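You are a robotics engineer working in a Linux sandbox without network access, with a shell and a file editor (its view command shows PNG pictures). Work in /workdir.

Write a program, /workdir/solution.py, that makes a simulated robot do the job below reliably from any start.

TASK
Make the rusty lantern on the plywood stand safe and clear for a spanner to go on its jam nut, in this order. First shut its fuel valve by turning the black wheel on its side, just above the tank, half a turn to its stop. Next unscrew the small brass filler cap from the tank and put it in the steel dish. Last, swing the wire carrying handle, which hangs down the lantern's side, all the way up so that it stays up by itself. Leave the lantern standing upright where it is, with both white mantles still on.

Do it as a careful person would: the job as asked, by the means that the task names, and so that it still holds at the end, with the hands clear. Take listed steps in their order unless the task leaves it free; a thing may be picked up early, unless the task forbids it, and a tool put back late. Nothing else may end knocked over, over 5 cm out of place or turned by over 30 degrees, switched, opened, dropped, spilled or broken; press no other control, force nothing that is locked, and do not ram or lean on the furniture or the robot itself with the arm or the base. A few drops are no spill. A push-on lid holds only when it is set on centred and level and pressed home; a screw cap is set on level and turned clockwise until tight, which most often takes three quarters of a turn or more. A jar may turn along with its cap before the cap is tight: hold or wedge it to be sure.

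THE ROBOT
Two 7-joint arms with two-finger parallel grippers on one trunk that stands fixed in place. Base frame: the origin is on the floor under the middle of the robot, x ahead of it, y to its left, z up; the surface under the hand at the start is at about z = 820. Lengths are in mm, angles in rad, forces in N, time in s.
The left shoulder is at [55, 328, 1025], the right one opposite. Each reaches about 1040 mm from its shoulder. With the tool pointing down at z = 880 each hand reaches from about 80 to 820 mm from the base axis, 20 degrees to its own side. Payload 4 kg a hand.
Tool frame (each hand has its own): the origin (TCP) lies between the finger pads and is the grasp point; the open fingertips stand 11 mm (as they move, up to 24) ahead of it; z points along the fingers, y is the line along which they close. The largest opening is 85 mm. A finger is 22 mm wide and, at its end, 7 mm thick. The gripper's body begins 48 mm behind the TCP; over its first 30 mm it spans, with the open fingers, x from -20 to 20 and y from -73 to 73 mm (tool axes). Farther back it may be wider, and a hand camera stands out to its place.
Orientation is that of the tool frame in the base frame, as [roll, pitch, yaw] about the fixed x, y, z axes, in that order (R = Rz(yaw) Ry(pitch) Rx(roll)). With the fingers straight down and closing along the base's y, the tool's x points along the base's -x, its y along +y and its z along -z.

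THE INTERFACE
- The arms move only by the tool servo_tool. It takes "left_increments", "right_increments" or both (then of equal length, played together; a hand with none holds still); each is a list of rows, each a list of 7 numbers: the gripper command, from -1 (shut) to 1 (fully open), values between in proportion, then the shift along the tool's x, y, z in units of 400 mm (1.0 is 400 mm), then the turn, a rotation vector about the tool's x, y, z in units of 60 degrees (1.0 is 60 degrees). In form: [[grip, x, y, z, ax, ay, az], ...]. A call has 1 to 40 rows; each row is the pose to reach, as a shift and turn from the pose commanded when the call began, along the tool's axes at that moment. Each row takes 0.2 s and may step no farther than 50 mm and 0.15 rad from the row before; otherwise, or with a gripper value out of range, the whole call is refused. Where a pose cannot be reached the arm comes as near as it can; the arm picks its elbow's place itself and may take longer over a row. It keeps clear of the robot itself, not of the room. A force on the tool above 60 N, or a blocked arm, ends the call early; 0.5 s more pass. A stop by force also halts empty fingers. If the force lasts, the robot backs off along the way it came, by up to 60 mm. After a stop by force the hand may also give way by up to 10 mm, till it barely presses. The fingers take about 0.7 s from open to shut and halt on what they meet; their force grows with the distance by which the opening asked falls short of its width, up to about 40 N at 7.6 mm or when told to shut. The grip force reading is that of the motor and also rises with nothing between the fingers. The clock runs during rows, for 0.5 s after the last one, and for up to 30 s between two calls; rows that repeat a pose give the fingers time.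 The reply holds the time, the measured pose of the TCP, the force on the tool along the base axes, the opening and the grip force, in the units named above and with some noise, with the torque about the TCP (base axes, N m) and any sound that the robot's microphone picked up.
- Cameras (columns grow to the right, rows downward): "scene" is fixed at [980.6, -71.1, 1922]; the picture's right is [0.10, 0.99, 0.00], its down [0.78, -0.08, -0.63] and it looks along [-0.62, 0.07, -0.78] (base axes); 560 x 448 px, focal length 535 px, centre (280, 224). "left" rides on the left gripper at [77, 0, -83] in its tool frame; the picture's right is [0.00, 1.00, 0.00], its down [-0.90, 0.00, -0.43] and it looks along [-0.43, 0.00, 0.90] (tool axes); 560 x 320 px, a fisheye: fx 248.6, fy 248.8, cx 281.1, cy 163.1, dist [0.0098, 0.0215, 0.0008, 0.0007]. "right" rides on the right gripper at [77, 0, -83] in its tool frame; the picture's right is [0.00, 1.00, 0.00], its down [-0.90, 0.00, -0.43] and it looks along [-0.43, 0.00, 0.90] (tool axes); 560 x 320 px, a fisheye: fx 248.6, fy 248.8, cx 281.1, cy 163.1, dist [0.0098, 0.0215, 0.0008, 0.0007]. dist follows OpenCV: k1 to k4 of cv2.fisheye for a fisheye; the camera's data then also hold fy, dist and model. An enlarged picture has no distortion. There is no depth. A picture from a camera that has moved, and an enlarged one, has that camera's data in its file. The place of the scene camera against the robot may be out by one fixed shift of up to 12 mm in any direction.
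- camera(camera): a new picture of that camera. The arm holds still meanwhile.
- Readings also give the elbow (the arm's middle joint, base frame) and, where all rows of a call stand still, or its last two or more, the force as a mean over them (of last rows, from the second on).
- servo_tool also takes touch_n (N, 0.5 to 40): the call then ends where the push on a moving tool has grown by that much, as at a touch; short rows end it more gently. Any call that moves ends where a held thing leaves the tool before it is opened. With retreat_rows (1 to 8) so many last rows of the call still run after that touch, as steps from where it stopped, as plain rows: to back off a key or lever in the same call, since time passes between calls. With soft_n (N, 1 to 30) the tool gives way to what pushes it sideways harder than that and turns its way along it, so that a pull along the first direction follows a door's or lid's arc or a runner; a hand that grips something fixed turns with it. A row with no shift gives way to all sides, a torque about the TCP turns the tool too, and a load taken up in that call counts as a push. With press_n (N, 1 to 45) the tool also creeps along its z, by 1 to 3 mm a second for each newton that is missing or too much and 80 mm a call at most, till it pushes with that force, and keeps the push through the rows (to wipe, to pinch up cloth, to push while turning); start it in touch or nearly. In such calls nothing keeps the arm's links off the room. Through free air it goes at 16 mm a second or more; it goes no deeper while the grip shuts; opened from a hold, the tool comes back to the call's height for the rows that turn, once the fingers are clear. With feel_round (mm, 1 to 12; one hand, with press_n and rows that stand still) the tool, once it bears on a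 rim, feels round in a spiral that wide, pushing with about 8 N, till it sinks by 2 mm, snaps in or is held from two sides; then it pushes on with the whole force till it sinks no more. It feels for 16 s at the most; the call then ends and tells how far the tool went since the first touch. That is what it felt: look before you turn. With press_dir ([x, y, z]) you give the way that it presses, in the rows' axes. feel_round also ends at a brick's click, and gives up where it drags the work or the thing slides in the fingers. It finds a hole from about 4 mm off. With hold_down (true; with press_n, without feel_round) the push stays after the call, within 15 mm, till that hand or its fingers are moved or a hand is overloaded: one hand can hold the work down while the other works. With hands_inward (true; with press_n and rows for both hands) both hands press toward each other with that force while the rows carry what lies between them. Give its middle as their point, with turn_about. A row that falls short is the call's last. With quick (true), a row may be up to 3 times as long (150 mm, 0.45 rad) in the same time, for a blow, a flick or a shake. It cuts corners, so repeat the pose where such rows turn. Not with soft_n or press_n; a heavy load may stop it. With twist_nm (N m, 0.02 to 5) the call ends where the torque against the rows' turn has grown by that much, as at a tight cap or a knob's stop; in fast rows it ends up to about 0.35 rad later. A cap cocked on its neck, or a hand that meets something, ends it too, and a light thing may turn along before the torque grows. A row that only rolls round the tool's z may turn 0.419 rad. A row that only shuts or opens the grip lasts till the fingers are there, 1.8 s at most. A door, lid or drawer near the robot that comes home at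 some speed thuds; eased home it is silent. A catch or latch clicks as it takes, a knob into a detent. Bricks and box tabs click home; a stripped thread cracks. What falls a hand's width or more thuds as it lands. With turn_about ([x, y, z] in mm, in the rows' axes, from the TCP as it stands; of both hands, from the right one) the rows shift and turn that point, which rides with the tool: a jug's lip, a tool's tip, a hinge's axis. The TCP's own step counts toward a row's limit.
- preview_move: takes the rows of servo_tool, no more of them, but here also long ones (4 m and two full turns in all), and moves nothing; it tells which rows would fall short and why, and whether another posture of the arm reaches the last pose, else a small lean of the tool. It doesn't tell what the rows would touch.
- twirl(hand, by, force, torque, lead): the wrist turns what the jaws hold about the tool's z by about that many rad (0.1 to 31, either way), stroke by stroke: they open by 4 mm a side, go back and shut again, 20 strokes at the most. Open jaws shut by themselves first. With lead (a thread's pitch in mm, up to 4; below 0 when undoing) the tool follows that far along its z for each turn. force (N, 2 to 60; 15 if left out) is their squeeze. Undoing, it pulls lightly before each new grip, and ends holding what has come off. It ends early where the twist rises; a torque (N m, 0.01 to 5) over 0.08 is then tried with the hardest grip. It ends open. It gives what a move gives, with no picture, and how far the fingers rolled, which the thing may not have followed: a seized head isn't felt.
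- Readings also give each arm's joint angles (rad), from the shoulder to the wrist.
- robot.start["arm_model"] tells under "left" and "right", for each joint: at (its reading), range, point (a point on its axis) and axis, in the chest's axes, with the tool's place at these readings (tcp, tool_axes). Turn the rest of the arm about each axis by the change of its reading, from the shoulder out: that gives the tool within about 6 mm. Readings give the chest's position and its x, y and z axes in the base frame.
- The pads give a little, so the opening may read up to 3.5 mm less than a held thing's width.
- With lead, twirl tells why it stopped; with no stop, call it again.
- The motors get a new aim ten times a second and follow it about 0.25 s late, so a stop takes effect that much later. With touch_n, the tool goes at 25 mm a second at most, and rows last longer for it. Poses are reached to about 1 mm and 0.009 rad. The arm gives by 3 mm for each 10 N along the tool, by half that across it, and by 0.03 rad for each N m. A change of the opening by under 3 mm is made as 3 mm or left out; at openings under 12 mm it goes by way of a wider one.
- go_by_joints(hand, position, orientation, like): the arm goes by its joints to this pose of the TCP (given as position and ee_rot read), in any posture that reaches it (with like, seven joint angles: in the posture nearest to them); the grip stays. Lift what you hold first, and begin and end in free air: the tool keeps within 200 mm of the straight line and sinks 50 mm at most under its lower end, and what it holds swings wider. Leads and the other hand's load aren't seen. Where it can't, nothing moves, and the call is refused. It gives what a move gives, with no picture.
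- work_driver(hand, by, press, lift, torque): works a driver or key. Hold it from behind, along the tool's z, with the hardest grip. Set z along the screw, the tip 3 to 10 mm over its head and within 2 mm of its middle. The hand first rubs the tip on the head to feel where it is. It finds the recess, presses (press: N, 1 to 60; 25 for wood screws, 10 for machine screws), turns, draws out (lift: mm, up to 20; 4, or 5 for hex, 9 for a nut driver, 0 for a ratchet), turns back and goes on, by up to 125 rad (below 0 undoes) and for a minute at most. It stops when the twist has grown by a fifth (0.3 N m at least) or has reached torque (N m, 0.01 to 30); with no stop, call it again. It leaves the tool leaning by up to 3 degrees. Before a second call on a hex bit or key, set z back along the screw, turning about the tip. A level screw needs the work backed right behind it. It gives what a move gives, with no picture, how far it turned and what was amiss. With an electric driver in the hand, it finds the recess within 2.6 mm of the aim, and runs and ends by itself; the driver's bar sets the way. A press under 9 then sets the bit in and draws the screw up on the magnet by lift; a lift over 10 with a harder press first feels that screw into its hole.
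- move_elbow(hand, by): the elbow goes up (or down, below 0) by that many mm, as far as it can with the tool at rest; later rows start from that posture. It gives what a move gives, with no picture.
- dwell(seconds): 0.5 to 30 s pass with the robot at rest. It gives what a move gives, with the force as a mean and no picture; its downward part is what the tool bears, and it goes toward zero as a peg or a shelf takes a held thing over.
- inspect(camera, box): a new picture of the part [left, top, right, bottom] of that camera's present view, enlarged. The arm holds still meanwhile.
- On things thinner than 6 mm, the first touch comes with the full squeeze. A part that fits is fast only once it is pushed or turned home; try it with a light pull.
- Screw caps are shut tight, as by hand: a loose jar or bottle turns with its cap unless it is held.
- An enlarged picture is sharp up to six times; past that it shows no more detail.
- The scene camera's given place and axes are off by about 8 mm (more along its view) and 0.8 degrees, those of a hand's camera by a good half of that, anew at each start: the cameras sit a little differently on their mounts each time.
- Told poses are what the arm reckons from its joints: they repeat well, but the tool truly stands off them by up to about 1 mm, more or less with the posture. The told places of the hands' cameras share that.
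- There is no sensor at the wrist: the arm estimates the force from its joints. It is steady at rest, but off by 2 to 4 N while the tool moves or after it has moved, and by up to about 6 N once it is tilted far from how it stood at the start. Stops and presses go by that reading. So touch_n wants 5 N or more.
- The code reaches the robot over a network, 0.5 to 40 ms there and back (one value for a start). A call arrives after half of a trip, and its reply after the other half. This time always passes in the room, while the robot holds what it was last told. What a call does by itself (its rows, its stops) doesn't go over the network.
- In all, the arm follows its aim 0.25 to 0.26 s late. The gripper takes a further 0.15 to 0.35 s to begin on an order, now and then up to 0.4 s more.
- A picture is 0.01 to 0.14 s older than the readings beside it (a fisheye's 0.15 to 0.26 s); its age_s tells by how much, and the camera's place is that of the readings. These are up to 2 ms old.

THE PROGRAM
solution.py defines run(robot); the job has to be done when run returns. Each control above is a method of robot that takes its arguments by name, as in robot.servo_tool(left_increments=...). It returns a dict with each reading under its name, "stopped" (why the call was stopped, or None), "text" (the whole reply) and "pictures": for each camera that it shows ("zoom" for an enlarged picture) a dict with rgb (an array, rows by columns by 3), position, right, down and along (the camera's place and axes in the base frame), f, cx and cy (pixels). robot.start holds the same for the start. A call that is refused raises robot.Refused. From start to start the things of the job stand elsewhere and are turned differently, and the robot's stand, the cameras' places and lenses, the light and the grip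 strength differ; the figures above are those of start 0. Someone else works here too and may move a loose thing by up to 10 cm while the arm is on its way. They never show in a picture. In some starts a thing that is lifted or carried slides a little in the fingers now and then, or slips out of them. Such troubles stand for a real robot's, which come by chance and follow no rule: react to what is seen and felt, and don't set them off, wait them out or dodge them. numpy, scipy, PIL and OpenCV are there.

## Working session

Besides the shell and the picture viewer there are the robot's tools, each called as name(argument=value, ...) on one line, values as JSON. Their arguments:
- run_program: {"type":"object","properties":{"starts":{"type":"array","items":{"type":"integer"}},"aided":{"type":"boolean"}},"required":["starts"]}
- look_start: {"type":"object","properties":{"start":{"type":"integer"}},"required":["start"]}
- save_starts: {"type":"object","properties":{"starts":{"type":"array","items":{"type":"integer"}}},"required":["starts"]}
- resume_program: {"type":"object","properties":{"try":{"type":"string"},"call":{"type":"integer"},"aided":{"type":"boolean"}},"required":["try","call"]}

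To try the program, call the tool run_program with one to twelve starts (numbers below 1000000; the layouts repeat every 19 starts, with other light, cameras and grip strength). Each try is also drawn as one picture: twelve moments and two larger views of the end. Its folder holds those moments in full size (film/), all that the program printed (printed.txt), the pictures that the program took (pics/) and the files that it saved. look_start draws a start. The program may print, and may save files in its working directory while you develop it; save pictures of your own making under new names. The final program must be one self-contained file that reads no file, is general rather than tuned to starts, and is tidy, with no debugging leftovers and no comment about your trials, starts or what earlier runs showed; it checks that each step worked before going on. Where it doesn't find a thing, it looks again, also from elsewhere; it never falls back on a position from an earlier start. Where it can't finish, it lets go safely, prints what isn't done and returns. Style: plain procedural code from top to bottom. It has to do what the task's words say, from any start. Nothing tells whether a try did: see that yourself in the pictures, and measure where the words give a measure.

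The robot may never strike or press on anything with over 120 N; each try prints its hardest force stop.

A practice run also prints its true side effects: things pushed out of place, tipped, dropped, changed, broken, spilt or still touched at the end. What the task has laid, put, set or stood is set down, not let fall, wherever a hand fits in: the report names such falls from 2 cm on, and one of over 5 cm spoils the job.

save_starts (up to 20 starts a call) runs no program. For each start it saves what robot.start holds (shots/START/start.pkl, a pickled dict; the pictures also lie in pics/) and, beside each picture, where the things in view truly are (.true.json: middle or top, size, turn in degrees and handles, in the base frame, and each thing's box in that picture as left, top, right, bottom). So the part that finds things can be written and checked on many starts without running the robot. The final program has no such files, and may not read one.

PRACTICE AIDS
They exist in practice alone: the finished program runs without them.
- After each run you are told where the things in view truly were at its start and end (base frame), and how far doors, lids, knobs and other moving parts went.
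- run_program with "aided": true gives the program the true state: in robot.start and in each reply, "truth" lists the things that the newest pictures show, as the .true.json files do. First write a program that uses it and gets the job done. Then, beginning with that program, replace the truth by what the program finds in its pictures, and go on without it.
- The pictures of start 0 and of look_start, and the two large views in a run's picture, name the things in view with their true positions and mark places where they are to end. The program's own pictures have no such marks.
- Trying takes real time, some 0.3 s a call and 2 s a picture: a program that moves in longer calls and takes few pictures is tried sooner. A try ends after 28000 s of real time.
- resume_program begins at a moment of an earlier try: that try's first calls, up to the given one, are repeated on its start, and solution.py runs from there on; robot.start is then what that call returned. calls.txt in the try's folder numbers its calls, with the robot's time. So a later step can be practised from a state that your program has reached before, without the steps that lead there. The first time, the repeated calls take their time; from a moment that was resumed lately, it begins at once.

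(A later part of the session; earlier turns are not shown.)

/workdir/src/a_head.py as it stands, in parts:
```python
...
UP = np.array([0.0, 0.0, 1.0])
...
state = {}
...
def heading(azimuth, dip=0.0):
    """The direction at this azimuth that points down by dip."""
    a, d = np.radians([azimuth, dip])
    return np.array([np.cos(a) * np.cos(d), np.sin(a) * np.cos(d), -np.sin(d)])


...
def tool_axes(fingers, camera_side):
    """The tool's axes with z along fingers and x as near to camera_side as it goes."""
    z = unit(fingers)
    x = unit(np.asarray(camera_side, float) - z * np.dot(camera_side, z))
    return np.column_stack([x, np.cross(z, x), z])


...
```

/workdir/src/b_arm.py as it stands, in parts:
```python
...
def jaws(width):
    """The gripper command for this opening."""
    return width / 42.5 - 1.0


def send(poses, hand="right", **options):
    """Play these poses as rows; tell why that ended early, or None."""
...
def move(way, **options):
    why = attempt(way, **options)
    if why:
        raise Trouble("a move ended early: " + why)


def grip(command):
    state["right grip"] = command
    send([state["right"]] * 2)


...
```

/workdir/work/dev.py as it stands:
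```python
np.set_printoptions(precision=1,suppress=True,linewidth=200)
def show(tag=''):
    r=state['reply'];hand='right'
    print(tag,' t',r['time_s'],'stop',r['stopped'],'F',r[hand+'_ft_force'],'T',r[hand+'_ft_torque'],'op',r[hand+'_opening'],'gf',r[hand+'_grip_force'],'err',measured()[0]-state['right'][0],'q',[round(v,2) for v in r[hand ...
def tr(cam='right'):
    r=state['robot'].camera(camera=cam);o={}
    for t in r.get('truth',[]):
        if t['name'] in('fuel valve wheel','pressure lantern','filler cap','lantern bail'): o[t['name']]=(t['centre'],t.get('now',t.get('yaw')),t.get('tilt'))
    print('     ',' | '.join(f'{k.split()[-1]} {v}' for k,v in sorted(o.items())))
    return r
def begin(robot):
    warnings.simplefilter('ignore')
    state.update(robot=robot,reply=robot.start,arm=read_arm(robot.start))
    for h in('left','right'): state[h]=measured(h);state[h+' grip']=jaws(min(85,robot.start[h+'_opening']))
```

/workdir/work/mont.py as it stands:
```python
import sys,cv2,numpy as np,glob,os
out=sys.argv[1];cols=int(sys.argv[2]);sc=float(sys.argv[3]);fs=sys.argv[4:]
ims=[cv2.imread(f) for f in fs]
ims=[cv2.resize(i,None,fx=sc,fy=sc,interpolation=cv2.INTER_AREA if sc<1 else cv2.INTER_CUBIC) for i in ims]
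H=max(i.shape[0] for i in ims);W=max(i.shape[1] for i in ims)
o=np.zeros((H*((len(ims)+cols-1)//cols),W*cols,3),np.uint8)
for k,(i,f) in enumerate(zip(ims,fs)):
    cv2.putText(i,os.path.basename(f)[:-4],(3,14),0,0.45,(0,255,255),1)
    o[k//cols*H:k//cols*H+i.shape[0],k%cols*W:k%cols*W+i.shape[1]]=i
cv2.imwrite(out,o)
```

resume_program(try="007_start0", call=32, aided=true)

```text
start 0: the program ran to its end; ended at 142 s after 64 calls; force stops 0; side effects: none; picture: runs/009_start0/film.png
truly, at the start (base frame, mm): fuel valve wheel middle [604.0, 74.0, 989.0], turned to 180.0 degrees (shut 0.0, open 180.0); pressure lantern middle [590.0, 150.0, 1052.0], turned -90.0 degrees; parts dish top [300.0, -294.0, 834.0], turned 110.0 degrees; lantern bail middle [620.0, 108.0, 1003.0], turned to -0.0 degrees (shut 0.0, open 160.0); lantern mantle middle [601.0, 174.0, 1089.0], turned -90.0 degrees; filler cap middle [513.0, 147.0, 968.0], turned -90.0 degrees; looped generator tube middle [580.0, 146.0, 1069.0], turned -90.0 degrees; steel parts dish middle [300.0, -294.0, 841.0], turned 110.0 degrees; lantern mantle middle [601.0, 131.0, 1088.0], turned -90.0 degrees; generator jam nut middle [592.0, 144.0, 1023.0], turned to 0.0 degrees (shut 0.0, open 1440.0); pump plunger middle [480.0, -250.0, 830.0], slid to 0.0 (shut 0.0, open 90.0); lighter trigger middle [524.0, -259.0, 829.0], slid to -0.0 (shut 0.0, open 9.0); brass hand pump middle [480.0, -180.0, 830.0], turned 90.0 degrees; long gas lighter middle [536.0, -283.0, 829.0], turned -90.0 degrees; hard foam pad middle [630.0, 372.0, 840.0], turned -90.0 degrees; wire brush middle [400.0, -570.0, 840.0], turned -82.0 degrees
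truly, at the end (base frame, mm): fuel valve wheel middle [603.0, 75.0, 989.0], turned to 0.0 degrees (shut 0.0, open 180.0); pressure lantern middle [588.0, 151.0, 1052.0], turned -89.0 degrees; parts dish top [300.0, -294.0, 834.0], turned 110.0 degrees; lantern bail middle [619.0, 109.0, 1003.0], turned to -0.0 degrees (shut 0.0, open 160.0); filler cap middle [511.0, 147.0, 971.0], turned 34.0 degrees; generator jam nut middle [590.0, 145.0, 1023.0], turned to 0.0 degrees (shut 0.0, open 1440.0); looped generator tube middle [578.0, 147.0, 1069.0], turned -89.0 degrees; plywood work stand middle [600.0, 131.0, 852.0], turned -84.0 degrees; lantern mantle middle [599.0, 132.0, 1088.0], turned -89.0 degrees; lantern mantle middle [599.0, 175.0, 1089.0], turned -89.0 degrees; five-sixteenths spanner middle [670.0, 54.0, 887.0], turned 18.0 degrees; hood nut middle [681.0, 278.0, 890.0], turned -90.0 degrees; hard foam pad middle [630.0, 372.0, 840.0], turned -90.0 degrees; stove knob middle [700.0, 329.0, 878.0], turned -69.0 degrees; cable tie tail middle [795.0, 165.0, 989.0], turned to -0.0 degrees (shut 0.0, open -80.0); glue gun middle [792.0, 122.0, 892.0], turned -90.0 degrees
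truly, parts that move: fuel valve wheel turns from 0 (shut) to 180 (open) degrees: 180 at the start, -0 to 180 on the way, 0 at the end; lantern bail turns from 0 (shut) to 160 (open) degrees: -0 at the start, -0 to -0 on the way, -0 at the end; generator jam nut turns from 0 (shut) to 1440 (open) degrees: 0 at the start, 0 to 0 on the way, 0 at the end; pump plunger slides from 0 (shut) to 90 (open) mm: 0 at the start, 0 to 0 on the way, 0 at the end; lighter trigger slides from 0 (shut) to 9 (open) mm: -0 at the start, -0 to -0 on the way, -0 at the end; right mantle holder turns from 0 (shut) to 8 (open) degrees: 0 at the start, 0 to 0 on the way, 0 at the end; cable tie tail turns from 0 (shut) to -80 (open) degrees: -0 at the start, -0 to -0 on the way, -0 at the end; stove case handle turns from 0 (shut) to 90 (open) degrees: -0 at the start, -0 to -0 on the way, -0 at the end
 -0.1] op 22.1 gf 39.8 err [-2.2  1.   1.1] q [0.88, 0.92, -0.67, 1.11, -1.86, -1.54, -1.97]
      cap ([512.0, 146.0, 970.0], -147.0, 0) | wheel ([604.0, 74.0, 989.0], 0.0, None) | bail ([619.0, 109.0, 1003.0], -0.0, None) | lantern ([589.0, 150.0, 1052.0], -89.0, 0)
  t 117.1 stop None F [-1.6, 2.8, -0.1] T [-0.46, -0.2, -0.37] op 22.1 gf 40.2 err [-2.2  1.2  0.9] q [0.62, 0.73, -0.8, 1.58, -1.68, -1.11, -1.83]
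  t 118.8 stop None F [-1.5, 3.3, 1.6] T [-0.64, 0.08, -0.25] op 22.1 gf 40.1 err [-2.3  1.5  1. ] q [0.27, 0.67, -0.94, 1.78, -1.55, -0.62, -1.45]
      cap ([512.0, 147.0, 970.0], -87.0, 0) | wheel ([603.0, 75.0, 990.0], 0.0, None) | bail ([619.0, 109.0, 1003.0], -0.0, None) | lantern ([589.0, 151.0, 1052.0], -90.0, 0)
shut  t 124.7 stop None F [-1.9, 2.6, 1.5] T [-0.23, -0.14, -0.07] op 22.1 gf 39.5 err [-2.8  1.4  1.4] q [0.88, 0.92, -0.67, 1.1, -1.86, -1.54, -1.96]
      cap ([512.0, 146.0, 970.0], -87.0, 0) | wheel ([604.0, 74.0, 989.0], 0.0, None) | bail ([619.0, 109.0, 1003.0], -0.0, None) | lantern ([588.0, 150.0, 1052.0], -89.0, 0)
  t 126.4 stop None F [0.7, 1.2, 0.7] T [-0.41, 0.2, -0.13] op 22.1 gf 40.0 err [-2.6  1.3  1.2] q [0.62, 0.74, -0.8, 1.57, -1.68, -1.11, -1.82]
  t 128.2 stop None F [-0.9, 0.5, 0.5] T [-0.35, 0.17, 0.07] op 22.1 gf 39.4 err [-2.4  1.7  1. ] q [0.27, 0.67, -0.94, 1.79, -1.53, -0.63, -1.47]
      cap ([512.0, 147.0, 970.0], -27.0, 0) | wheel ([603.0, 75.0, 989.0], 0.0, None) | bail ([619.0, 109.0, 1003.0], -0.0, None) | lantern ([589.0, 151.0, 1052.0], -89.0, 0)
shut  t 133.8 stop None F [0.8, 2.4, 0.4] T [-0.19, 0.01, -0.1] op 22.1 gf 39.4 err [-2.7  1.3  1.5] q [0.88, 0.92, -0.67, 1.1, -1.85, -1.55, -1.96]
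      cap ([511.0, 146.0, 970.0], -27.0, 0) | wheel ([604.0, 74.0, 989.0], 0.0, None) | bail ([619.0, 109.0, 1003.0], -0.0, None) | lantern ([588.0, 150.0, 1052.0], -89.0, 0)
  t 135.6 stop None F [0.8, 2.1, 2.1] T [-0.4, 0.26, -0.01] op 22.1 gf 39.9 err [-2.6  1.6  1.4] q [0.62, 0.74, -0.81, 1.57, -1.67, -1.11, -1.82]
  t 137.3 stop None F [-2.0, 0.8, 1.6] T [-0.43, 0.06, -0.07] op 22.1 gf 39.5 err [-2.7  1.6  1.3] q [0.28, 0.67, -0.92, 1.79, -1.54, -0.62, -1.46]
      cap ([511.0, 147.0, 971.0], 34.0, 0) | wheel ([603.0, 75.0, 989.0], 0.0, None) | bail ([619.0, 109.0, 1003.0], -0.0, None) | lantern ([588.0, 151.0, 1052.0], -89.0, 0)
      cap ([511.0, 147.0, 971.0], 34.0, 0) | wheel ([603.0, 75.0, 989.0], 0.0, None) | bail ([619.0, 109.0, 1003.0], -0.0, None) | lantern ([588.0, 151.0, 1052.0], -89.0, 0)
```

```bash
cd /workdir && d=$(ls -d runs/* | tail -1); echo $d; cat $d/printed.txt | cut -c1-200 | head -32
```

```text
runs/009_start0
(array([-0.9,  0.6, -2.1,  1.8, -2.3, -1.2, -0.6]), np.float64(0.40524438471823376))
  t 46.4 stop None F [2.5, 1.8, 0.7] T [-0.19, 0.04, 0.55] op 38.5 gf 0.0 err [ 0.  -0.3  0.1] q [-0.56, 1.06, -0.63, 1.28, 2.16, -1.46, -1.0]
  t 60.4 stop None F [1.5, 0.6, 0.4] T [-0.08, 0.22, 0.04] op 38.5 gf 0.2 err [0. 0. 0.] q [-0.91, 0.56, -2.05, 1.82, -2.34, -1.17, -0.65]
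  t 63.4 stop None F [-0.2, 1.9, 1.5] T [-0.34, 0.16, -0.27] op 38.5 gf 0.1 err [-1.9  0.5  0.9] q [0.93, 0.89, -0.71, 1.06, -1.86, -1.64, -1.95]
      cap ([513.0, 145.0, 968.0], -89.0, 0) | wheel ([605.0, 73.0, 989.0], -0.0, None) | bail ([620.0, 108.0, 1003.0], -0.0, None) | lantern ([590.0, 150.0, 1052.0], -89.0, 0)
shut  t 68.1 stop None F [1.1, 0.7, 0.4] T [-0.25, 0.17, -0.21] op 22.1 gf 39.9 err [-2.3  1.3  1.7] q [0.87, 0.93, -0.69, 1.1, -1.84, -1.55, -1.97]
      cap ([513.0, 146.0, 968.0], -89.0, 0) | wheel ([605.0, 73.0, 989.0], 0.0, None) | bail ([620.0, 108.0, 1003.0], -0.0, None) | lantern ([590.0, 150.0, 1052.0], -89.0, 0)
  t 69.9 stop None F [1.3, 1.4, 1.1] T [-0.39, 0.17, -0.12] op 22.1 gf 40.0 err [-2.6  0.9  1.5] q [0.61, 0.74, -0.83, 1.58, -1.66, -1.13, -1.83]
  t 71.7 stop None F [2.0, 0.3, 1.4] T [-0.4, 0.23, 0.11] op 22.1 gf 40.1 err [-2.3  1.5  1.5] q [0.25, 0.69, -0.97, 1.79, -1.53, -0.64, -1.46]
      cap ([513.0, 148.0, 969.0], -30.0, 0) | wheel ([604.0, 75.0, 989.0], 0.0, None) | bail ([619.0, 109.0, 1003.0], -0.0, None) | lantern ([589.0, 151.0, 1052.0], -90.0, 0)
shut  t 77.5 stop None F [0.4, 2.4, 2.3] T [-0.11, 0.25, -0.21] op 22.4 gf 39.8 err [-2.5  1.9  1.6] q [0.87, 0.93, -0.69, 1.1, -1.84, -1.55, -1.97]
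      cap ([512.0, 146.0, 969.0], -29.0, 0) | wheel ([604.0, 74.0, 989.0], 0.0, None) | bail ([620.0, 109.0, 1003.0], -0.0, None) | lantern ([589.0, 150.0, 1052.0], -89.0, 0)
  t 79.3 stop None F [0.6, 2.1, 1.2] T [-0.53, 0.02, -0.27] op 22.1 gf 40.2 err [-2.6  1.4  1.5] q [0.61, 0.74, -0.83, 1.58, -1.66, -1.13, -1.83]
  t 81.0 stop None F [0.6, -0.4, 0.5] T [-0.26, 0.08, 0.16] op 22.1 gf 39.3 err [-2.4  1.3  1.7] q [0.26, 0.68, -0.95, 1.79, -1.54, -0.63, -1.45]
      cap ([512.0, 147.0, 969.0], 31.0, 0) | wheel ([603.0, 74.0, 989.0], 0.0, None) | bail ([619.0, 109.0, 1003.0], -0.0, None) | lantern ([589.0, 151.0, 1052.0], -90.0, 0)
shut  t 86.7 stop None F [-1.0, 3.8, 1.7] T [-0.33, 0.05, -0.17] op 22.1 gf 40.2 err [-2.4  1.3  1.7] q [0.86, 0.93, -0.7, 1.1, -1.84, -1.56, -1.97]
      cap ([512.0, 146.0, 969.0], 32.0, 0) | wheel ([604.0, 74.0, 989.0], 0.0, None) | bail ([619.0, 109.0, 1003.0], -0.0, None) | lantern ([588.0, 150.0, 1052.0], -89.0, 0)
  t 88.5 stop None F [-0.2, 0.6, 1.7] T [-0.3, 0.15, -0.06] op 22.1 gf 39.5 err [-2.5  1.5  1.5] q [0.61, 0.74, -0.81, 1.57, -1.68, -1.11, -1.82]
  t 90.2 stop None F [2.5, 2.4, 0.9] T [-0.48, 0.28, -0.04] op 22.1 gf 39.8 err [-2.5  1.5  1.4] q [0.26, 0.68, -0.95, 1.79, -1.54, -0.63, -1.46]
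      cap ([512.0, 147.0, 969.0], 92.0, 0) | wheel ([603.0, 74.0, 989.0], 0.0, None) | bail ([619.0, 109.0, 1003.0], -0.0, None) | lantern ([588.0, 151.0, 1052.0], -90.0, 0)
shut  t 96.0 stop None F [-2.3, 4.5, 0.8] T [-0.5, -0.25, -0.29] op 22.1 gf 39.8 err [-3.   1.9  1.7] q [0.88, 0.92, -0.67, 1.1, -1.85, -1.55, -1.97]
      cap ([511.0, 146.0, 969.0], 92.0, 0) | wheel ([603.0, 74.0, 989.0], 0.0, None) | bail ([619.0, 109.0, 1003.0], -0.0, None) | lantern ([588.0, 150.0, 1052.0], -89.0, 0)
  t 97.8 stop None F [0.3, 2.3, 0.0] T [-0.4, -0.04, -0.15] op 22.1 gf 39.9 err [-2.8  1.6  1.8] q [0.61, 0.74, -0.81, 1.57, -1.67, -1.12, -1.82]
  t 99.5 stop None F [-0.2, 1.2, 1.0] T [-0.32, 0.02, -0.01] op 22.1 gf 39.8 err [-2.8  1.5  1.7] q [0.26, 0.68, -0.96, 1.79, -1.54, -0.64, -1.46]
      cap ([512.0, 147.0, 970.0], 152.0, 0) | wheel ([603.0, 75.0, 989.0], 0.0, None) | bail ([619.0, 109.0, 1003.0], -0.0, None) | lantern ([588.0, 151.0, 1052.0], -90.0, 0)
shut  t 106.1 stop None F [-2.6, 3.2, 2.2] T [-0.22, -0.03, -0.18] op 22.1 gf 39.9 err [-3.3  2.   2.1] q [0.87, 0.93, -0.68, 1.1, -1.85, -1.55, -1.96]
      cap ([511.0, 146.0, 970.0], 153.0, 0) | wheel ([603.0, 74.0, 989.0], 0.0, None) | bail ([619.0, 109.0, 1003.0], -0.0, None) | lantern ([588.0, 150.0, 1052.0], -89.0, 0)
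  t 107.9 stop None F [-1.8, 3.2, 5.6] T [-0.49, 0.43, -0.17] op 22.1 gf 39.7 err [-3.   1.1  2. ] q [0.62, 0.74, -0.81, 1.58, -1.67, -1.12, -1.82]
  t 109.6 stop None F [0.4, 0.4, 2.9] T [-0.32, 0.35, 0.3] op 22.1 gf 39.7 err [-2.5  0.9  1.9] q [0.27, 0.67, -0.94, 1.79, -1.54, -0.62, -1.46]
      cap ([512.0, 147.0, 970.0], -147.0, 0) | wheel ([604.0, 74.0, 989.0], 0.0, None) | bail ([619.0, 109.0, 1003.0], -0.0, None) | lantern ([589.0, 150.0, 1052.0], -89.0, 0)
shut  t 115.3 stop None F [-1.2, 1.5, 1.5] T [-0.31, 0.04, -0.1] op 22.1 gf 39.8 err [-2.2  1.   1.1] q [0.88, 0.92, -0.67, 1.11, -1.86, -1.54, -1.97]
      cap ([512.0, 146.0, 970.0], -147.0, 0) | wheel ([604.0, 74.0, 989.0], 0.0, None) | bail ([619.0, 109.0, 1003.0], -0.0, None) | lantern ([589.0, 150.0, 1052.0], -89.0, 0)
```

```bash
cd /workdir && tail -2 runs/009_start0/calls.txt; python3 work/mont.py work/m.png 3 1 $(ls runs/009_start0/pics/*zoom.png) runs/009_start0/pics/*scene.png
cat src/a_head.py src/b_arm.py work/dev.py > solution.py; cat >> solution.py <<'E'
def run(robot):
    begin(robot)
    state['lantern']=np.array([600,150,885,0.])
    cap=np.array([511,146.5,967.])
    def P(az,back=0,pitch=45):
        z=heading(az,pitch);return cap-z*(14+back),tool_axes(z,-UP)
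    move([P(-20)])
    for k in range(12):
        grip(-1);show('shut')
        tr()
        move([P(a) for a in range(-15,41,5)]);show()
        tr()
        robot.inspect(camera='right',box=[230,160,330,260])
        grip(jaws(34))
        cap[2]+=0.3
        move([P(a) for a in range(35,-21,-5)])
    tr('scene')
E
```

```text
95 141.6 s servo_tool
96 141.6 s camera
```

View /workdir/work/m.png

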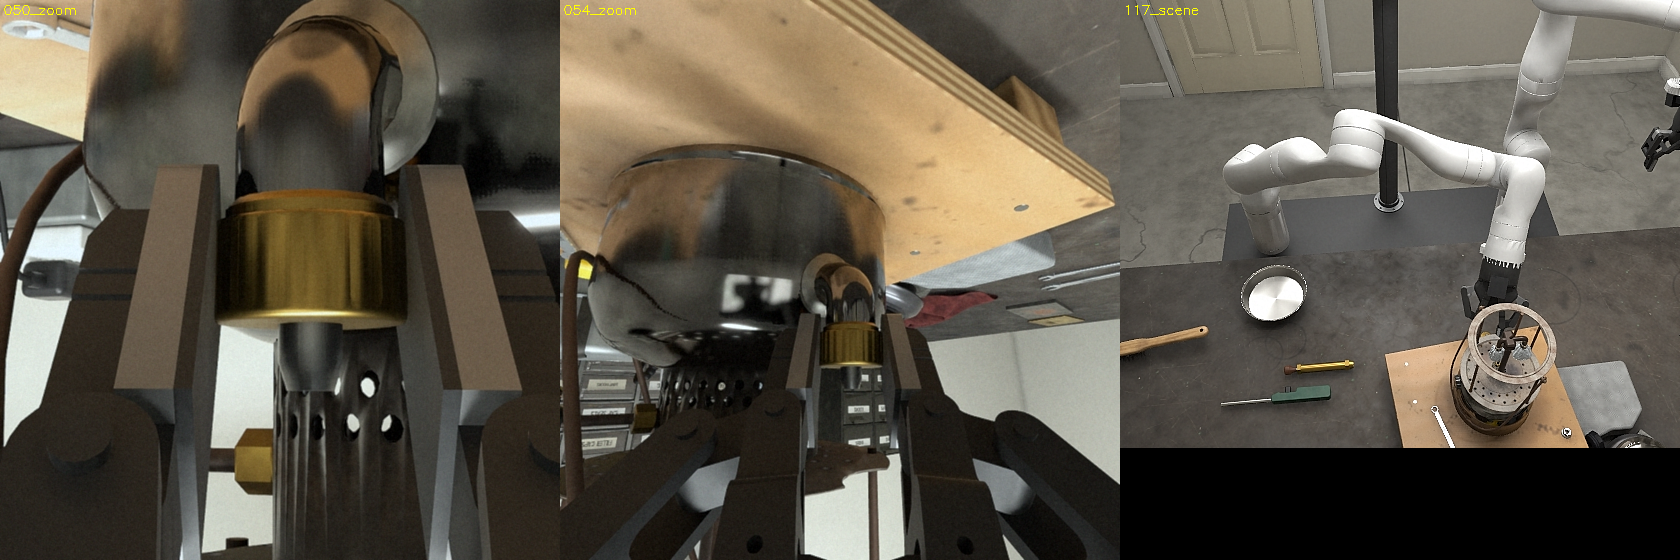

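resume_program(try="009_start0", call=96, aided=true)

```text
start 0: the program ran to its end; ended at 253 s after 86 calls; force stops 0; side effects: none; picture: runs/010_start0/film.png
truly, at the start (base frame, mm): fuel valve wheel middle [604.0, 74.0, 989.0], turned to 180.0 degrees (shut 0.0, open 180.0); pressure lantern middle [590.0, 150.0, 1052.0], turned -90.0 degrees; parts dish top [300.0, -294.0, 834.0], turned 110.0 degrees; lantern bail middle [620.0, 108.0, 1003.0], turned to -0.0 degrees (shut 0.0, open 160.0); lantern mantle middle [601.0, 174.0, 1089.0], turned -90.0 degrees; filler cap middle [513.0, 147.0, 968.0], turned -90.0 degrees; looped generator tube middle [580.0, 146.0, 1069.0], turned -90.0 degrees; steel parts dish middle [300.0, -294.0, 841.0], turned 110.0 degrees; lantern mantle middle [601.0, 131.0, 1088.0], turned -90.0 degrees; generator jam nut middle [592.0, 144.0, 1023.0], turned to 0.0 degrees (shut 0.0, open 1440.0); pump plunger middle [480.0, -250.0, 830.0], slid to 0.0 (shut 0.0, open 90.0); lighter trigger middle [524.0, -259.0, 829.0], slid to -0.0 (shut 0.0, open 9.0); brass hand pump middle [480.0, -180.0, 830.0], turned 90.0 degrees; long gas lighter middle [536.0, -283.0, 829.0], turned -90.0 degrees; hard foam pad middle [630.0, 372.0, 840.0], turned -90.0 degrees; wire brush middle [400.0, -570.0, 840.0], turned -82.0 degrees
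truly, at the end (base frame, mm): fuel valve wheel middle [603.0, 75.0, 989.0], turned to 0.0 degrees (shut 0.0, open 180.0); pressure lantern middle [588.0, 151.0, 1052.0], turned -89.0 degrees; parts dish top [300.0, -294.0, 834.0], turned 110.0 degrees; lantern bail middle [618.0, 110.0, 1003.0], turned to -0.0 degrees (shut 0.0, open 160.0); filler cap middle [511.0, 146.0, 971.0], turned 34.0 degrees; generator jam nut middle [590.0, 145.0, 1023.0], turned to 0.0 degrees (shut 0.0, open 1440.0); looped generator tube middle [577.0, 147.0, 1069.0], turned -89.0 degrees; lantern mantle middle [599.0, 132.0, 1088.0], turned -89.0 degrees; lantern mantle middle [598.0, 175.0, 1089.0], turned -89.0 degrees; plywood work stand middle [600.0, 131.0, 852.0], turned -84.0 degrees; five-sixteenths spanner middle [670.0, 54.0, 887.0], turned 18.0 degrees; hood nut middle [681.0, 278.0, 890.0], turned -90.0 degrees; hard foam pad middle [630.0, 372.0, 840.0], turned -90.0 degrees; stove knob middle [700.0, 329.0, 878.0], turned -69.0 degrees; brass hand pump middle [480.0, -180.0, 830.0], turned 90.0 degrees; lantern hood middle [761.0, 400.0, 881.0], turned -49.0 degrees
truly, parts that move: fuel valve wheel turns from 0 (shut) to 180 (open) degrees: 180 at the start, -0 to 180 on the way, 0 at the end; lantern bail turns from 0 (shut) to 160 (open) degrees: -0 at the start, -0 to -0 on the way, -0 at the end; generator jam nut turns from 0 (shut) to 1440 (open) degrees: 0 at the start, 0 to 0 on the way, 0 at the end; pump plunger slides from 0 (shut) to 90 (open) mm: 0 at the start, 0 to 0 on the way, 0 at the end; lighter trigger slides from 0 (shut) to 9 (open) mm: -0 at the start, -0 to -0 on the way, -0 at the end; right mantle holder turns from 0 (shut) to 8 (open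) degrees: 0 at the start, 0 to 0 on the way, 0 at the end; cable tie tail turns from 0 (shut) to -80 (open) degrees: -0 at the start, -0 to -0 on the way, -0 at the end; stove case handle turns from 0 (shut) to 90 (open) degrees: -0 at the start, -0 to -0 on the way, -0 at the end
, 1003.0], -0.0, None) | lantern ([587.0, 151.0, 1052.0], -89.0, 0)
  t 221.1 stop None F [0.5, 0.7, 1.4] T [-0.32, 0.15, 0.09] op 22.1 gf 39.4 err [-0.6  0.3  0.4] q [0.3, 0.64, -0.88, 1.8, -1.54, -0.58, -1.48]
      cap ([511.0, 147.0, 972.0], -145.0, 1) | wheel ([603.0, 75.0, 989.0], 0.0, None) | bail ([618.0, 110.0, 1003.0], -0.0, None) | lantern ([587.0, 151.0, 1052.0], -89.0, 0)
shut  t 227.1 stop None F [-1.6, 0.9, 1.6] T [-0.17, -0.19, -0.14] op 22.1 gf 40.1 err [-1.   0.1  0.1] q [0.9, 0.91, -0.62, 1.1, -1.88, -1.53, -1.96]
      cap ([511.0, 146.0, 971.0], -145.0, 0) | wheel ([603.0, 75.0, 989.0], 0.0, None) | bail ([618.0, 110.0, 1003.0], -0.0, None) | lantern ([587.0, 151.0, 1052.0], -89.0, 0)
  t 230.1 stop None F [-2.1, 1.7, 1.1] T [-0.41, 0.09, -0.05] op 22.1 gf 40.1 err [-0.8  0.1 -0.1] q [0.3, 0.64, -0.89, 1.79, -1.55, -0.59, -1.46]
      cap ([511.0, 147.0, 971.0], -85.0, 0) | wheel ([603.0, 75.0, 989.0], 0.0, None) | bail ([618.0, 110.0, 1003.0], -0.0, None) | lantern ([587.0, 151.0, 1052.0], -89.0, 0)
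shut  t 236.2 stop None F [-0.7, 1.5, 0.4] T [-0.27, -0.05, -0.18] op 22.4 gf 39.6 err [-1.  -0.2  0.2] q [0.9, 0.9, -0.62, 1.1, -1.89, -1.52, -1.96]
      cap ([510.0, 146.0, 971.0], -88.0, 0) | wheel ([603.0, 75.0, 989.0], 0.0, None) | bail ([618.0, 110.0, 1003.0], -0.0, None) | lantern ([587.0, 151.0, 1052.0], -89.0, 0)
  t 239.2 stop None F [-0.1, 0.7, 2.2] T [-0.4, 0.29, 0.11] op 22.4 gf 39.7 err [-0.5  0.3 -0.2] q [0.3, 0.64, -0.88, 1.79, -1.56, -0.58, -1.46]
      cap ([511.0, 147.0, 971.0], -27.0, 1) | wheel ([603.0, 75.0, 989.0], 0.0, None) | bail ([618.0, 110.0, 1003.0], -0.0, None) | lantern ([587.0, 151.0, 1052.0], -89.0, 0)
shut  t 245.4 stop None F [-1.0, 1.1, 1.9] T [-0.23, 0.09, -0.07] op 22.1 gf 39.7 err [-1.1 -0.1 -0.3] q [0.9, 0.91, -0.63, 1.1, -1.88, -1.53, -1.96]
      cap ([511.0, 146.0, 971.0], -29.0, 0) | wheel ([603.0, 75.0, 989.0], 0.0, None) | bail ([618.0, 110.0, 1003.0], -0.0, None) | lantern ([587.0, 151.0, 1052.0], -89.0, 0)
  t 248.4 stop None F [0.9, 2.1, -0.4] T [-0.23, 0.03, 0.02] op 22.1 gf 39.9 err [-0.3 -0.1  0.6] q [0.3, 0.63, -0.87, 1.8, -1.55, -0.57, -1.48]
      cap ([511.0, 146.0, 972.0], 34.0, 1) | wheel ([603.0, 75.0, 989.0], 0.0, None) | bail ([618.0, 110.0, 1003.0], -0.0, None) | lantern ([588.0, 151.0, 1052.0], -89.0, 0)
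      cap ([511.0, 146.0, 971.0], 34.0, 0) | wheel ([603.0, 75.0, 989.0], 0.0, None) | bail ([618.0, 110.0, 1003.0], -0.0, None) | lantern ([588.0, 151.0, 1052.0], -89.0, 0)
```

```bash
cd /workdir && d=$(ls -d runs/* | tail -1); echo $d; cat $d/printed.txt | cut -c1-100 ; python3 work/mont.py work/m.png 4 0.6 $(ls $d/pics/*zoom.png)
```

```text
runs/010_start0
shut  t 143.9 stop None F [-0.5, 1.7, 0.3] T [-0.32, -0.03, -0.06] op 22.1 gf 40.1 err [0.3 0.1 0. ]
      cap ([511.0, 147.0, 971.0], 34.0, 0) | wheel ([603.0, 75.0, 989.0], 0.0, None) | bail ([619.0,
  t 147.7 stop None F [1.1, 1.0, 0.9] T [-0.3, 0.18, 0.03] op 22.1 gf 39.4 err [-0.  -0.3 -0.1] q [0
      cap ([511.0, 146.0, 971.0], 93.0, 0) | wheel ([604.0, 74.0, 989.0], 0.0, None) | bail ([619.0,
shut  t 153.4 stop None F [-1.5, 1.7, 0.5] T [-0.25, -0.18, -0.17] op 22.1 gf 39.7 err [-0.2 -0.1 -0
      cap ([511.0, 146.0, 971.0], 93.0, 0) | wheel ([604.0, 74.0, 989.0], 0.0, None) | bail ([619.0,
  t 156.3 stop None F [0.3, 1.5, 1.3] T [-0.35, 0.2, -0.07] op 22.1 gf 39.8 err [-0.2  0.7  0.4] q [
      cap ([511.0, 147.0, 972.0], 153.0, 0) | wheel ([603.0, 75.0, 989.0], 0.0, None) | bail ([619.0
shut  t 162.2 stop None F [0.3, 0.6, 1.4] T [-0.16, 0.06, -0.11] op 22.1 gf 39.8 err [-0.5  0.7 -0.2
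      cap ([511.0, 147.0, 971.0], 153.0, 0) | wheel ([603.0, 75.0, 989.0], 0.0, None) | bail ([619.0
  t 165.2 stop None F [0.9, -0.5, 0.0] T [-0.04, 0.11, 0.11] op 22.1 gf 39.9 err [-0.7  0.7  0.1] q 
      cap ([511.0, 147.0, 972.0], -147.0, 1) | wheel ([603.0, 75.0, 989.0], 0.0, None) | bail ([619.
shut  t 171.7 stop None F [-0.3, 0.5, 1.0] T [-0.22, 0.09, -0.17] op 22.1 gf 40.4 err [0.5 0.5 0.7] 
      cap ([511.0, 147.0, 971.0], -147.0, 0) | wheel ([603.0, 75.0, 989.0], 0.0, None) | bail ([619.
  t 174.7 stop None F [1.5, 0.9, 1.9] T [-0.36, 0.31, 0.12] op 22.1 gf 40.4 err [0.2 0.2 0.4] q [0.2
      cap ([511.0, 146.0, 971.0], -87.0, 0) | wheel ([603.0, 75.0, 989.0], 0.0, None) | bail ([619.0
shut  t 180.4 stop None F [-1.8, 2.1, 1.8] T [-0.28, -0.01, -0.27] op 22.4 gf 39.7 err [-0.1  0.2  0
      cap ([511.0, 147.0, 971.0], -85.0, 0) | wheel ([603.0, 75.0, 989.0], 0.0, None) | bail ([619.0
  t 184.1 stop None F [0.2, -0.1, 0.5] T [-0.23, 0.0, 0.05] op 22.1 gf 40.0 err [ 0.3  0.2 -0.6] q [
      cap ([511.0, 146.0, 972.0], -26.0, 1) | wheel ([603.0, 75.0, 989.0], 0.0, None) | bail ([619.0
shut  t 190.0 stop None F [0.0, -0.1, 3.0] T [-0.08, 0.29, -0.08] op 22.1 gf 40.2 err [-0.4 -0.5 -0.
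      cap ([511.0, 146.0, 971.0], -26.0, 0) | wheel ([603.0, 75.0, 989.0], 0.0, None) | bail ([619.0
  t 193.0 stop None F [0.0, 1.5, 1.8] T [-0.5, 0.21, -0.07] op 22.1 gf 39.5 err [-0.   0.2  0.1] q [
      cap ([512.0, 147.0, 972.0], 34.0, 0) | wheel ([603.0, 75.0, 989.0], 0.0, None) | bail ([619.0,
shut  t 198.9 stop None F [-1.3, 0.7, 0.1] T [-0.31, 0.0, -0.07] op 22.1 gf 39.5 err [ 0.1 -0.4 -0.7
      cap ([511.0, 146.0, 971.0], 33.0, 0) | wheel ([603.0, 75.0, 989.0], 0.0, None) | bail ([619.0,
  t 201.8 stop None F [1.1, 2.0, -0.8] T [-0.34, 0.04, -0.01] op 22.1 gf 39.8 err [-0.6  0.3 -0.2] q
      cap ([511.0, 146.0, 972.0], 93.0, 1) | wheel ([603.0, 75.0, 989.0], 0.0, None) | bail ([619.0,
shut  t 209.2 stop None F [1.1, 0.5, 2.3] T [-0.32, 0.0, -0.1] op 22.4 gf 39.6 err [0.2 0.2 1. ] q [
      cap ([511.0, 147.0, 971.0], 95.0, 1) | wheel ([603.0, 75.0, 989.0], 0.0, None) | bail ([619.0,
  t 212.2 stop None F [1.8, 1.3, 3.8] T [-0.55, 0.16, -0.02] op 22.4 gf 39.7 err [-0.6  0.3  0.5] q 
      cap ([510.0, 146.0, 971.0], 155.0, 1) | wheel ([603.0, 75.0, 989.0], 0.0, None) | bail ([618.0
shut  t 218.1 stop None F [-1.4, 2.6, 0.2] T [-0.4, -0.12, -0.25] op 22.1 gf 40.0 err [-0.7 -0.2 -0.
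      cap ([510.0, 146.0, 971.0], 155.0, 0) | wheel ([603.0, 75.0, 989.0], 0.0, None) | bail ([618.0
  t 221.1 stop None F [0.5, 0.7, 1.4] T [-0.32, 0.15, 0.09] op 22.1 gf 39.4 err [-0.6  0.3  0.4] q [
      cap ([511.0, 147.0, 972.0], -145.0, 1) | wheel ([603.0, 75.0, 989.0], 0.0, None) | bail ([618.
shut  t 227.1 stop None F [-1.6, 0.9, 1.6] T [-0.17, -0.19, -0.14] op 22.1 gf 40.1 err [-1.   0.1  0
      cap ([511.0, 146.0, 971.0], -145.0, 0) | wheel ([603.0, 75.0, 989.0], 0.0, None) | bail ([618.
  t 230.1 stop None F [-2.1, 1.7, 1.1] T [-0.41, 0.09, -0.05] op 22.1 gf 40.1 err [-0.8  0.1 -0.1] q
      cap ([511.0, 147.0, 971.0], -85.0, 0) | wheel ([603.0, 75.0, 989.0], 0.0, None) | bail ([618.0
shut  t 236.2 stop None F [-0.7, 1.5, 0.4] T [-0.27, -0.05, -0.18] op 22.4 gf 39.6 err [-1.  -0.2  0
      cap ([510.0, 146.0, 971.0], -88.0, 0) | wheel ([603.0, 75.0, 989.0], 0.0, None) | bail ([618.0
  t 239.2 stop None F [-0.1, 0.7, 2.2] T [-0.4, 0.29, 0.11] op 22.4 gf 39.7 err [-0.5  0.3 -0.2] q [
      cap ([511.0, 147.0, 971.0], -27.0, 1) | wheel ([603.0, 75.0, 989.0], 0.0, None) | bail ([618.0
shut  t 245.4 stop None F [-1.0, 1.1, 1.9] T [-0.23, 0.09, -0.07] op 22.1 gf 39.7 err [-1.1 -0.1 -0.
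      cap ([511.0, 146.0, 971.0], -29.0, 0) | wheel ([603.0, 75.0, 989.0], 0.0, None) | bail ([618.0
  t 248.4 stop None F [0.9, 2.1, -0.4] T [-0.23, 0.03, 0.02] op 22.1 gf 39.9 err [-0.3 -0.1  0.6] q 
      cap ([511.0, 146.0, 972.0], 34.0, 1) | wheel ([603.0, 75.0, 989.0], 0.0, None) | bail ([618.0,
      cap ([511.0, 146.0, 971.0], 34.0, 0) | wheel ([603.0, 75.0, 989.0], 0.0, None) | bail ([618.0,
```

View /workdir/work/m.png

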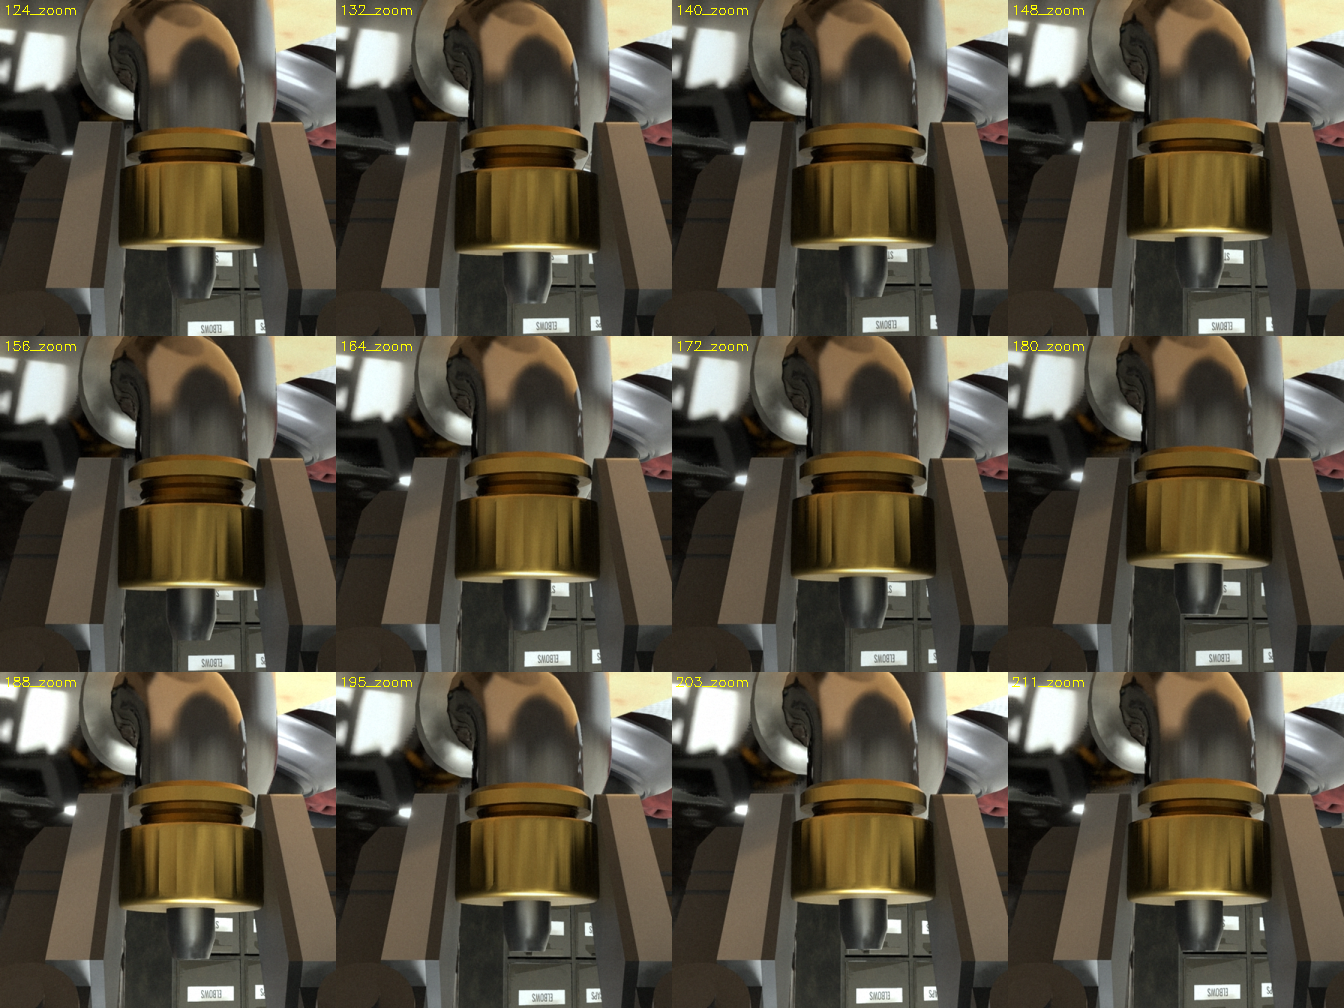

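```bash
cd /workdir && grep -n "" runs/009_start0/calls.txt | sed -n 66,82p | tr '\n' ';'
cat src/a_head.py src/b_arm.py work/dev.py > solution.py; cat >> solution.py <<'E'
def run(robot):
    begin(robot)
    state['lantern']=np.array([600,150,885,0.])
    cap=np.array([511.3,146.5,966.])
    def P(az,up=0,pitch=45):
        z=heading(az,pitch);return cap-z*14+UP*up,tool_axes(z,-UP)
    grip(jaws(34))
    for k in range(5):
        move([P(-20)])
        grip(-1)
        move([P(a) for a in range(-15,41,5)]);show('stroke %d'%k)
        tr()
        for up in (3,6):
            move([P(40,up)],step=1.5);send([state['right']]*3);show('up %d'%up)
            tr()
        robot.inspect(camera='right',box=[230,160,330,260])
        move([P(40)],step=1.5)
        grip(jaws(34))
        cap[2]+=0.3
E
```

```text
66:66 101.1 s servo_tool;67:67 104.1 s servo_tool;68:68 106.1 s servo_tool;69:69 106.2 s camera;70:70 107.9 s servo_tool;71:71 109.6 s servo_tool;72:72 109.7 s camera;73:73 111.0 s servo_tool;74:74 114.0 s servo_tool;75:75 115.3 s servo_tool;76:76 115.3 s camera;77:77 117.1 s servo_tool;78:78 118.8 s servo_tool;79:79 118.8 s camera;80:80 120.2 s servo_tool;81:81 123.1 s servo_tool;82:82 124.7 s servo_tool;
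```

resume_program(try="009_start0", call=74, aided=true)

```text
start 0: the program ran to its end; ended at 183 s after 66 calls; force stops 0; side effects: lantern was pushed out of place; picture: runs/011_start0/film.png
truly, at the start (base frame, mm): fuel valve wheel middle [604.0, 74.0, 989.0], turned to 180.0 degrees (shut 0.0, open 180.0); pressure lantern middle [590.0, 150.0, 1052.0], turned -90.0 degrees; parts dish top [300.0, -294.0, 834.0], turned 110.0 degrees; lantern bail middle [620.0, 108.0, 1003.0], turned to -0.0 degrees (shut 0.0, open 160.0); lantern mantle middle [601.0, 174.0, 1089.0], turned -90.0 degrees; filler cap middle [513.0, 147.0, 968.0], turned -90.0 degrees; looped generator tube middle [580.0, 146.0, 1069.0], turned -90.0 degrees; steel parts dish middle [300.0, -294.0, 841.0], turned 110.0 degrees; lantern mantle middle [601.0, 131.0, 1088.0], turned -90.0 degrees; generator jam nut middle [592.0, 144.0, 1023.0], turned to 0.0 degrees (shut 0.0, open 1440.0); pump plunger middle [480.0, -250.0, 830.0], slid to 0.0 (shut 0.0, open 90.0); lighter trigger middle [524.0, -259.0, 829.0], slid to -0.0 (shut 0.0, open 9.0); brass hand pump middle [480.0, -180.0, 830.0], turned 90.0 degrees; long gas lighter middle [536.0, -283.0, 829.0], turned -90.0 degrees; hard foam pad middle [630.0, 372.0, 840.0], turned -90.0 degrees; wire brush middle [400.0, -570.0, 840.0], turned -82.0 degrees
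truly, at the end (base frame, mm): fuel valve wheel middle [628.0, 157.0, 989.0], turned to 0.0 degrees (shut 0.0, open 180.0); pressure lantern middle [565.0, 202.0, 1052.0], turned -46.0 degrees; parts dish top [300.0, -294.0, 834.0], turned 110.0 degrees; lantern bail middle [615.0, 192.0, 1003.0], turned to -0.0 degrees (shut 0.0, open 160.0); filler cap middle [511.0, 146.0, 971.0], turned 138.0 degrees; generator jam nut middle [571.0, 198.0, 1023.0], turned to 0.0 degrees (shut 0.0, open 1440.0); looped generator tube middle [560.0, 192.0, 1069.0], turned -46.0 degrees; lantern mantle middle [586.0, 195.0, 1088.0], turned -46.0 degrees; lantern mantle middle [556.0, 227.0, 1089.0], turned -46.0 degrees; plywood work stand middle [600.0, 131.0, 852.0], turned -84.0 degrees; five-sixteenths spanner middle [670.0, 54.0, 887.0], turned 18.0 degrees; hood nut middle [681.0, 278.0, 890.0], turned -90.0 degrees; hard foam pad middle [630.0, 372.0, 840.0], turned -90.0 degrees; stove knob middle [700.0, 329.0, 878.0], turned -69.0 degrees; cable tie tail middle [795.0, 165.0, 989.0], turned to -0.0 degrees (shut 0.0, open -80.0); glue gun trigger middle [792.0, 142.0, 877.0], turned to -0.0 degrees (shut 0.0, open 16.0)
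truly, parts that move: fuel valve wheel turns from 0 (shut) to 180 (open) degrees: 180 at the start, -0 to 180 on the way, 0 at the end; lantern bail turns from 0 (shut) to 160 (open) degrees: -0 at the start, -0 to -0 on the way, -0 at the end; generator jam nut turns from 0 (shut) to 1440 (open) degrees: 0 at the start, 0 to 0 on the way, 0 at the end; pump plunger slides from 0 (shut) to 90 (open) mm: 0 at the start, 0 to 0 on the way, 0 at the end; lighter trigger slides from 0 (shut) to 9 (open) mm: -0 at the start, -0 to -0 on the way, -0 at the end; right mantle holder turns from 0 (shut) to 8 (open) degrees: 0 at the start, 0 to 0 on the way, 0 at the end; cable tie tail turns from 0 (shut) to -80 (open) degrees: -0 at the start, -0 to -0 on the way, -0 at the end; stove case handle turns from 0 (shut) to 90 (open) degrees: -0 at the start, -0 to -0 on the way, -0 at the end
 0.66, -0.92, 1.78, -1.57, -0.62, -1.44]
      cap ([512.0, 147.0, 972.0], 32.0, 0) | wheel ([604.0, 74.0, 990.0], 0.0, None) | bail ([620.0, 109.0, 1003.0], -0.0, None) | lantern ([590.0, 151.0, 1053.0], -90.0, 0)
up 6  t 153.0 stop None F [2.0, 0.9, -2.6] T [-0.48, 0.49, 0.04] op 22.1 gf 39.9 err [ 0.7  0.7 -1.2] q [0.28, 0.66, -0.93, 1.77, -1.58, -0.62, -1.43]
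      cap ([513.0, 147.0, 975.0], 32.0, 1) | wheel ([605.0, 75.0, 992.0], 0.0, None) | bail ([621.0, 109.0, 1004.0], -0.0, None) | lantern ([591.0, 151.0, 1054.0], -90.0, 1)
stroke 3  t 162.5 stop None F [0.3, 1.1, 2.9] T [-0.46, 0.21, 0.06] op 22.1 gf 40.1 err [-0.5  0.5  0.8] q [0.28, 0.66, -0.92, 1.78, -1.54, -0.62, -1.46]
      cap ([511.0, 147.0, 972.0], 92.0, 0) | wheel ([603.0, 74.0, 989.0], 0.0, None) | bail ([618.0, 109.0, 1003.0], -0.0, None) | lantern ([588.0, 151.0, 1052.0], -90.0, 0)
up 3  t 164.7 stop None F [0.3, 2.0, 1.9] T [-0.55, 0.08, -0.07] op 22.1 gf 40.1 err [-0.6  0.3  0.3] q [0.28, 0.66, -0.92, 1.78, -1.56, -0.62, -1.45]
      cap ([511.0, 147.0, 974.0], 92.0, 0) | wheel ([603.0, 74.0, 989.0], 0.0, None) | bail ([618.0, 109.0, 1003.0], -0.0, None) | lantern ([588.0, 151.0, 1052.0], -90.0, 0)
up 6  t 166.8 stop None F [0.1, 1.7, 0.6] T [-0.45, 0.11, -0.14] op 22.1 gf 40.3 err [0.3 0.3 0.6] q [0.28, 0.65, -0.93, 1.78, -1.57, -0.62, -1.44]
      cap ([512.0, 147.0, 977.0], 92.0, 0) | wheel ([603.0, 74.0, 989.0], 0.0, None) | bail ([618.0, 109.0, 1003.0], -0.0, None) | lantern ([588.0, 151.0, 1052.0], -90.0, 0)
stroke 4  t 175.9 stop None F [2.1, 2.5, 1.5] T [-0.49, 0.15, -0.41] op 22.1 gf 39.8 err [-0.1 -0.   0.4] q [0.29, 0.66, -0.92, 1.79, -1.54, -0.62, -1.47]
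      cap ([512.0, 146.0, 971.0], 138.0, 0) | wheel ([628.0, 156.0, 989.0], 0.0, None) | bail ([615.0, 192.0, 1003.0], -0.0, None) | lantern ([565.0, 202.0, 1052.0], -46.0, 0)
up 3  t 178.1 stop None F [0.3, 1.0, 0.6] T [-0.26, 0.1, -0.13] op 22.1 gf 39.8 err [-0.4  0.2  0.5] q [0.28, 0.66, -0.92, 1.78, -1.57, -0.62, -1.44]
      cap ([511.0, 146.0, 974.0], 138.0, 0) | wheel ([628.0, 156.0, 989.0], 0.0, None) | bail ([615.0, 192.0, 1003.0], -0.0, None) | lantern ([565.0, 202.0, 1052.0], -46.0, 0)
up 6  t 180.2 stop None F [-0.5, 1.7, 0.9] T [-0.32, 0.01, -0.15] op 22.1 gf 39.9 err [-0.1  0.4  0.2] q [0.28, 0.65, -0.93, 1.77, -1.58, -0.62, -1.43]
      cap ([511.0, 147.0, 977.0], 138.0, 0) | wheel ([628.0, 156.0, 989.0], 0.0, None) | bail ([615.0, 192.0, 1003.0], -0.0, None) | lantern ([565.0, 202.0, 1052.0], -46.0, 0)
```

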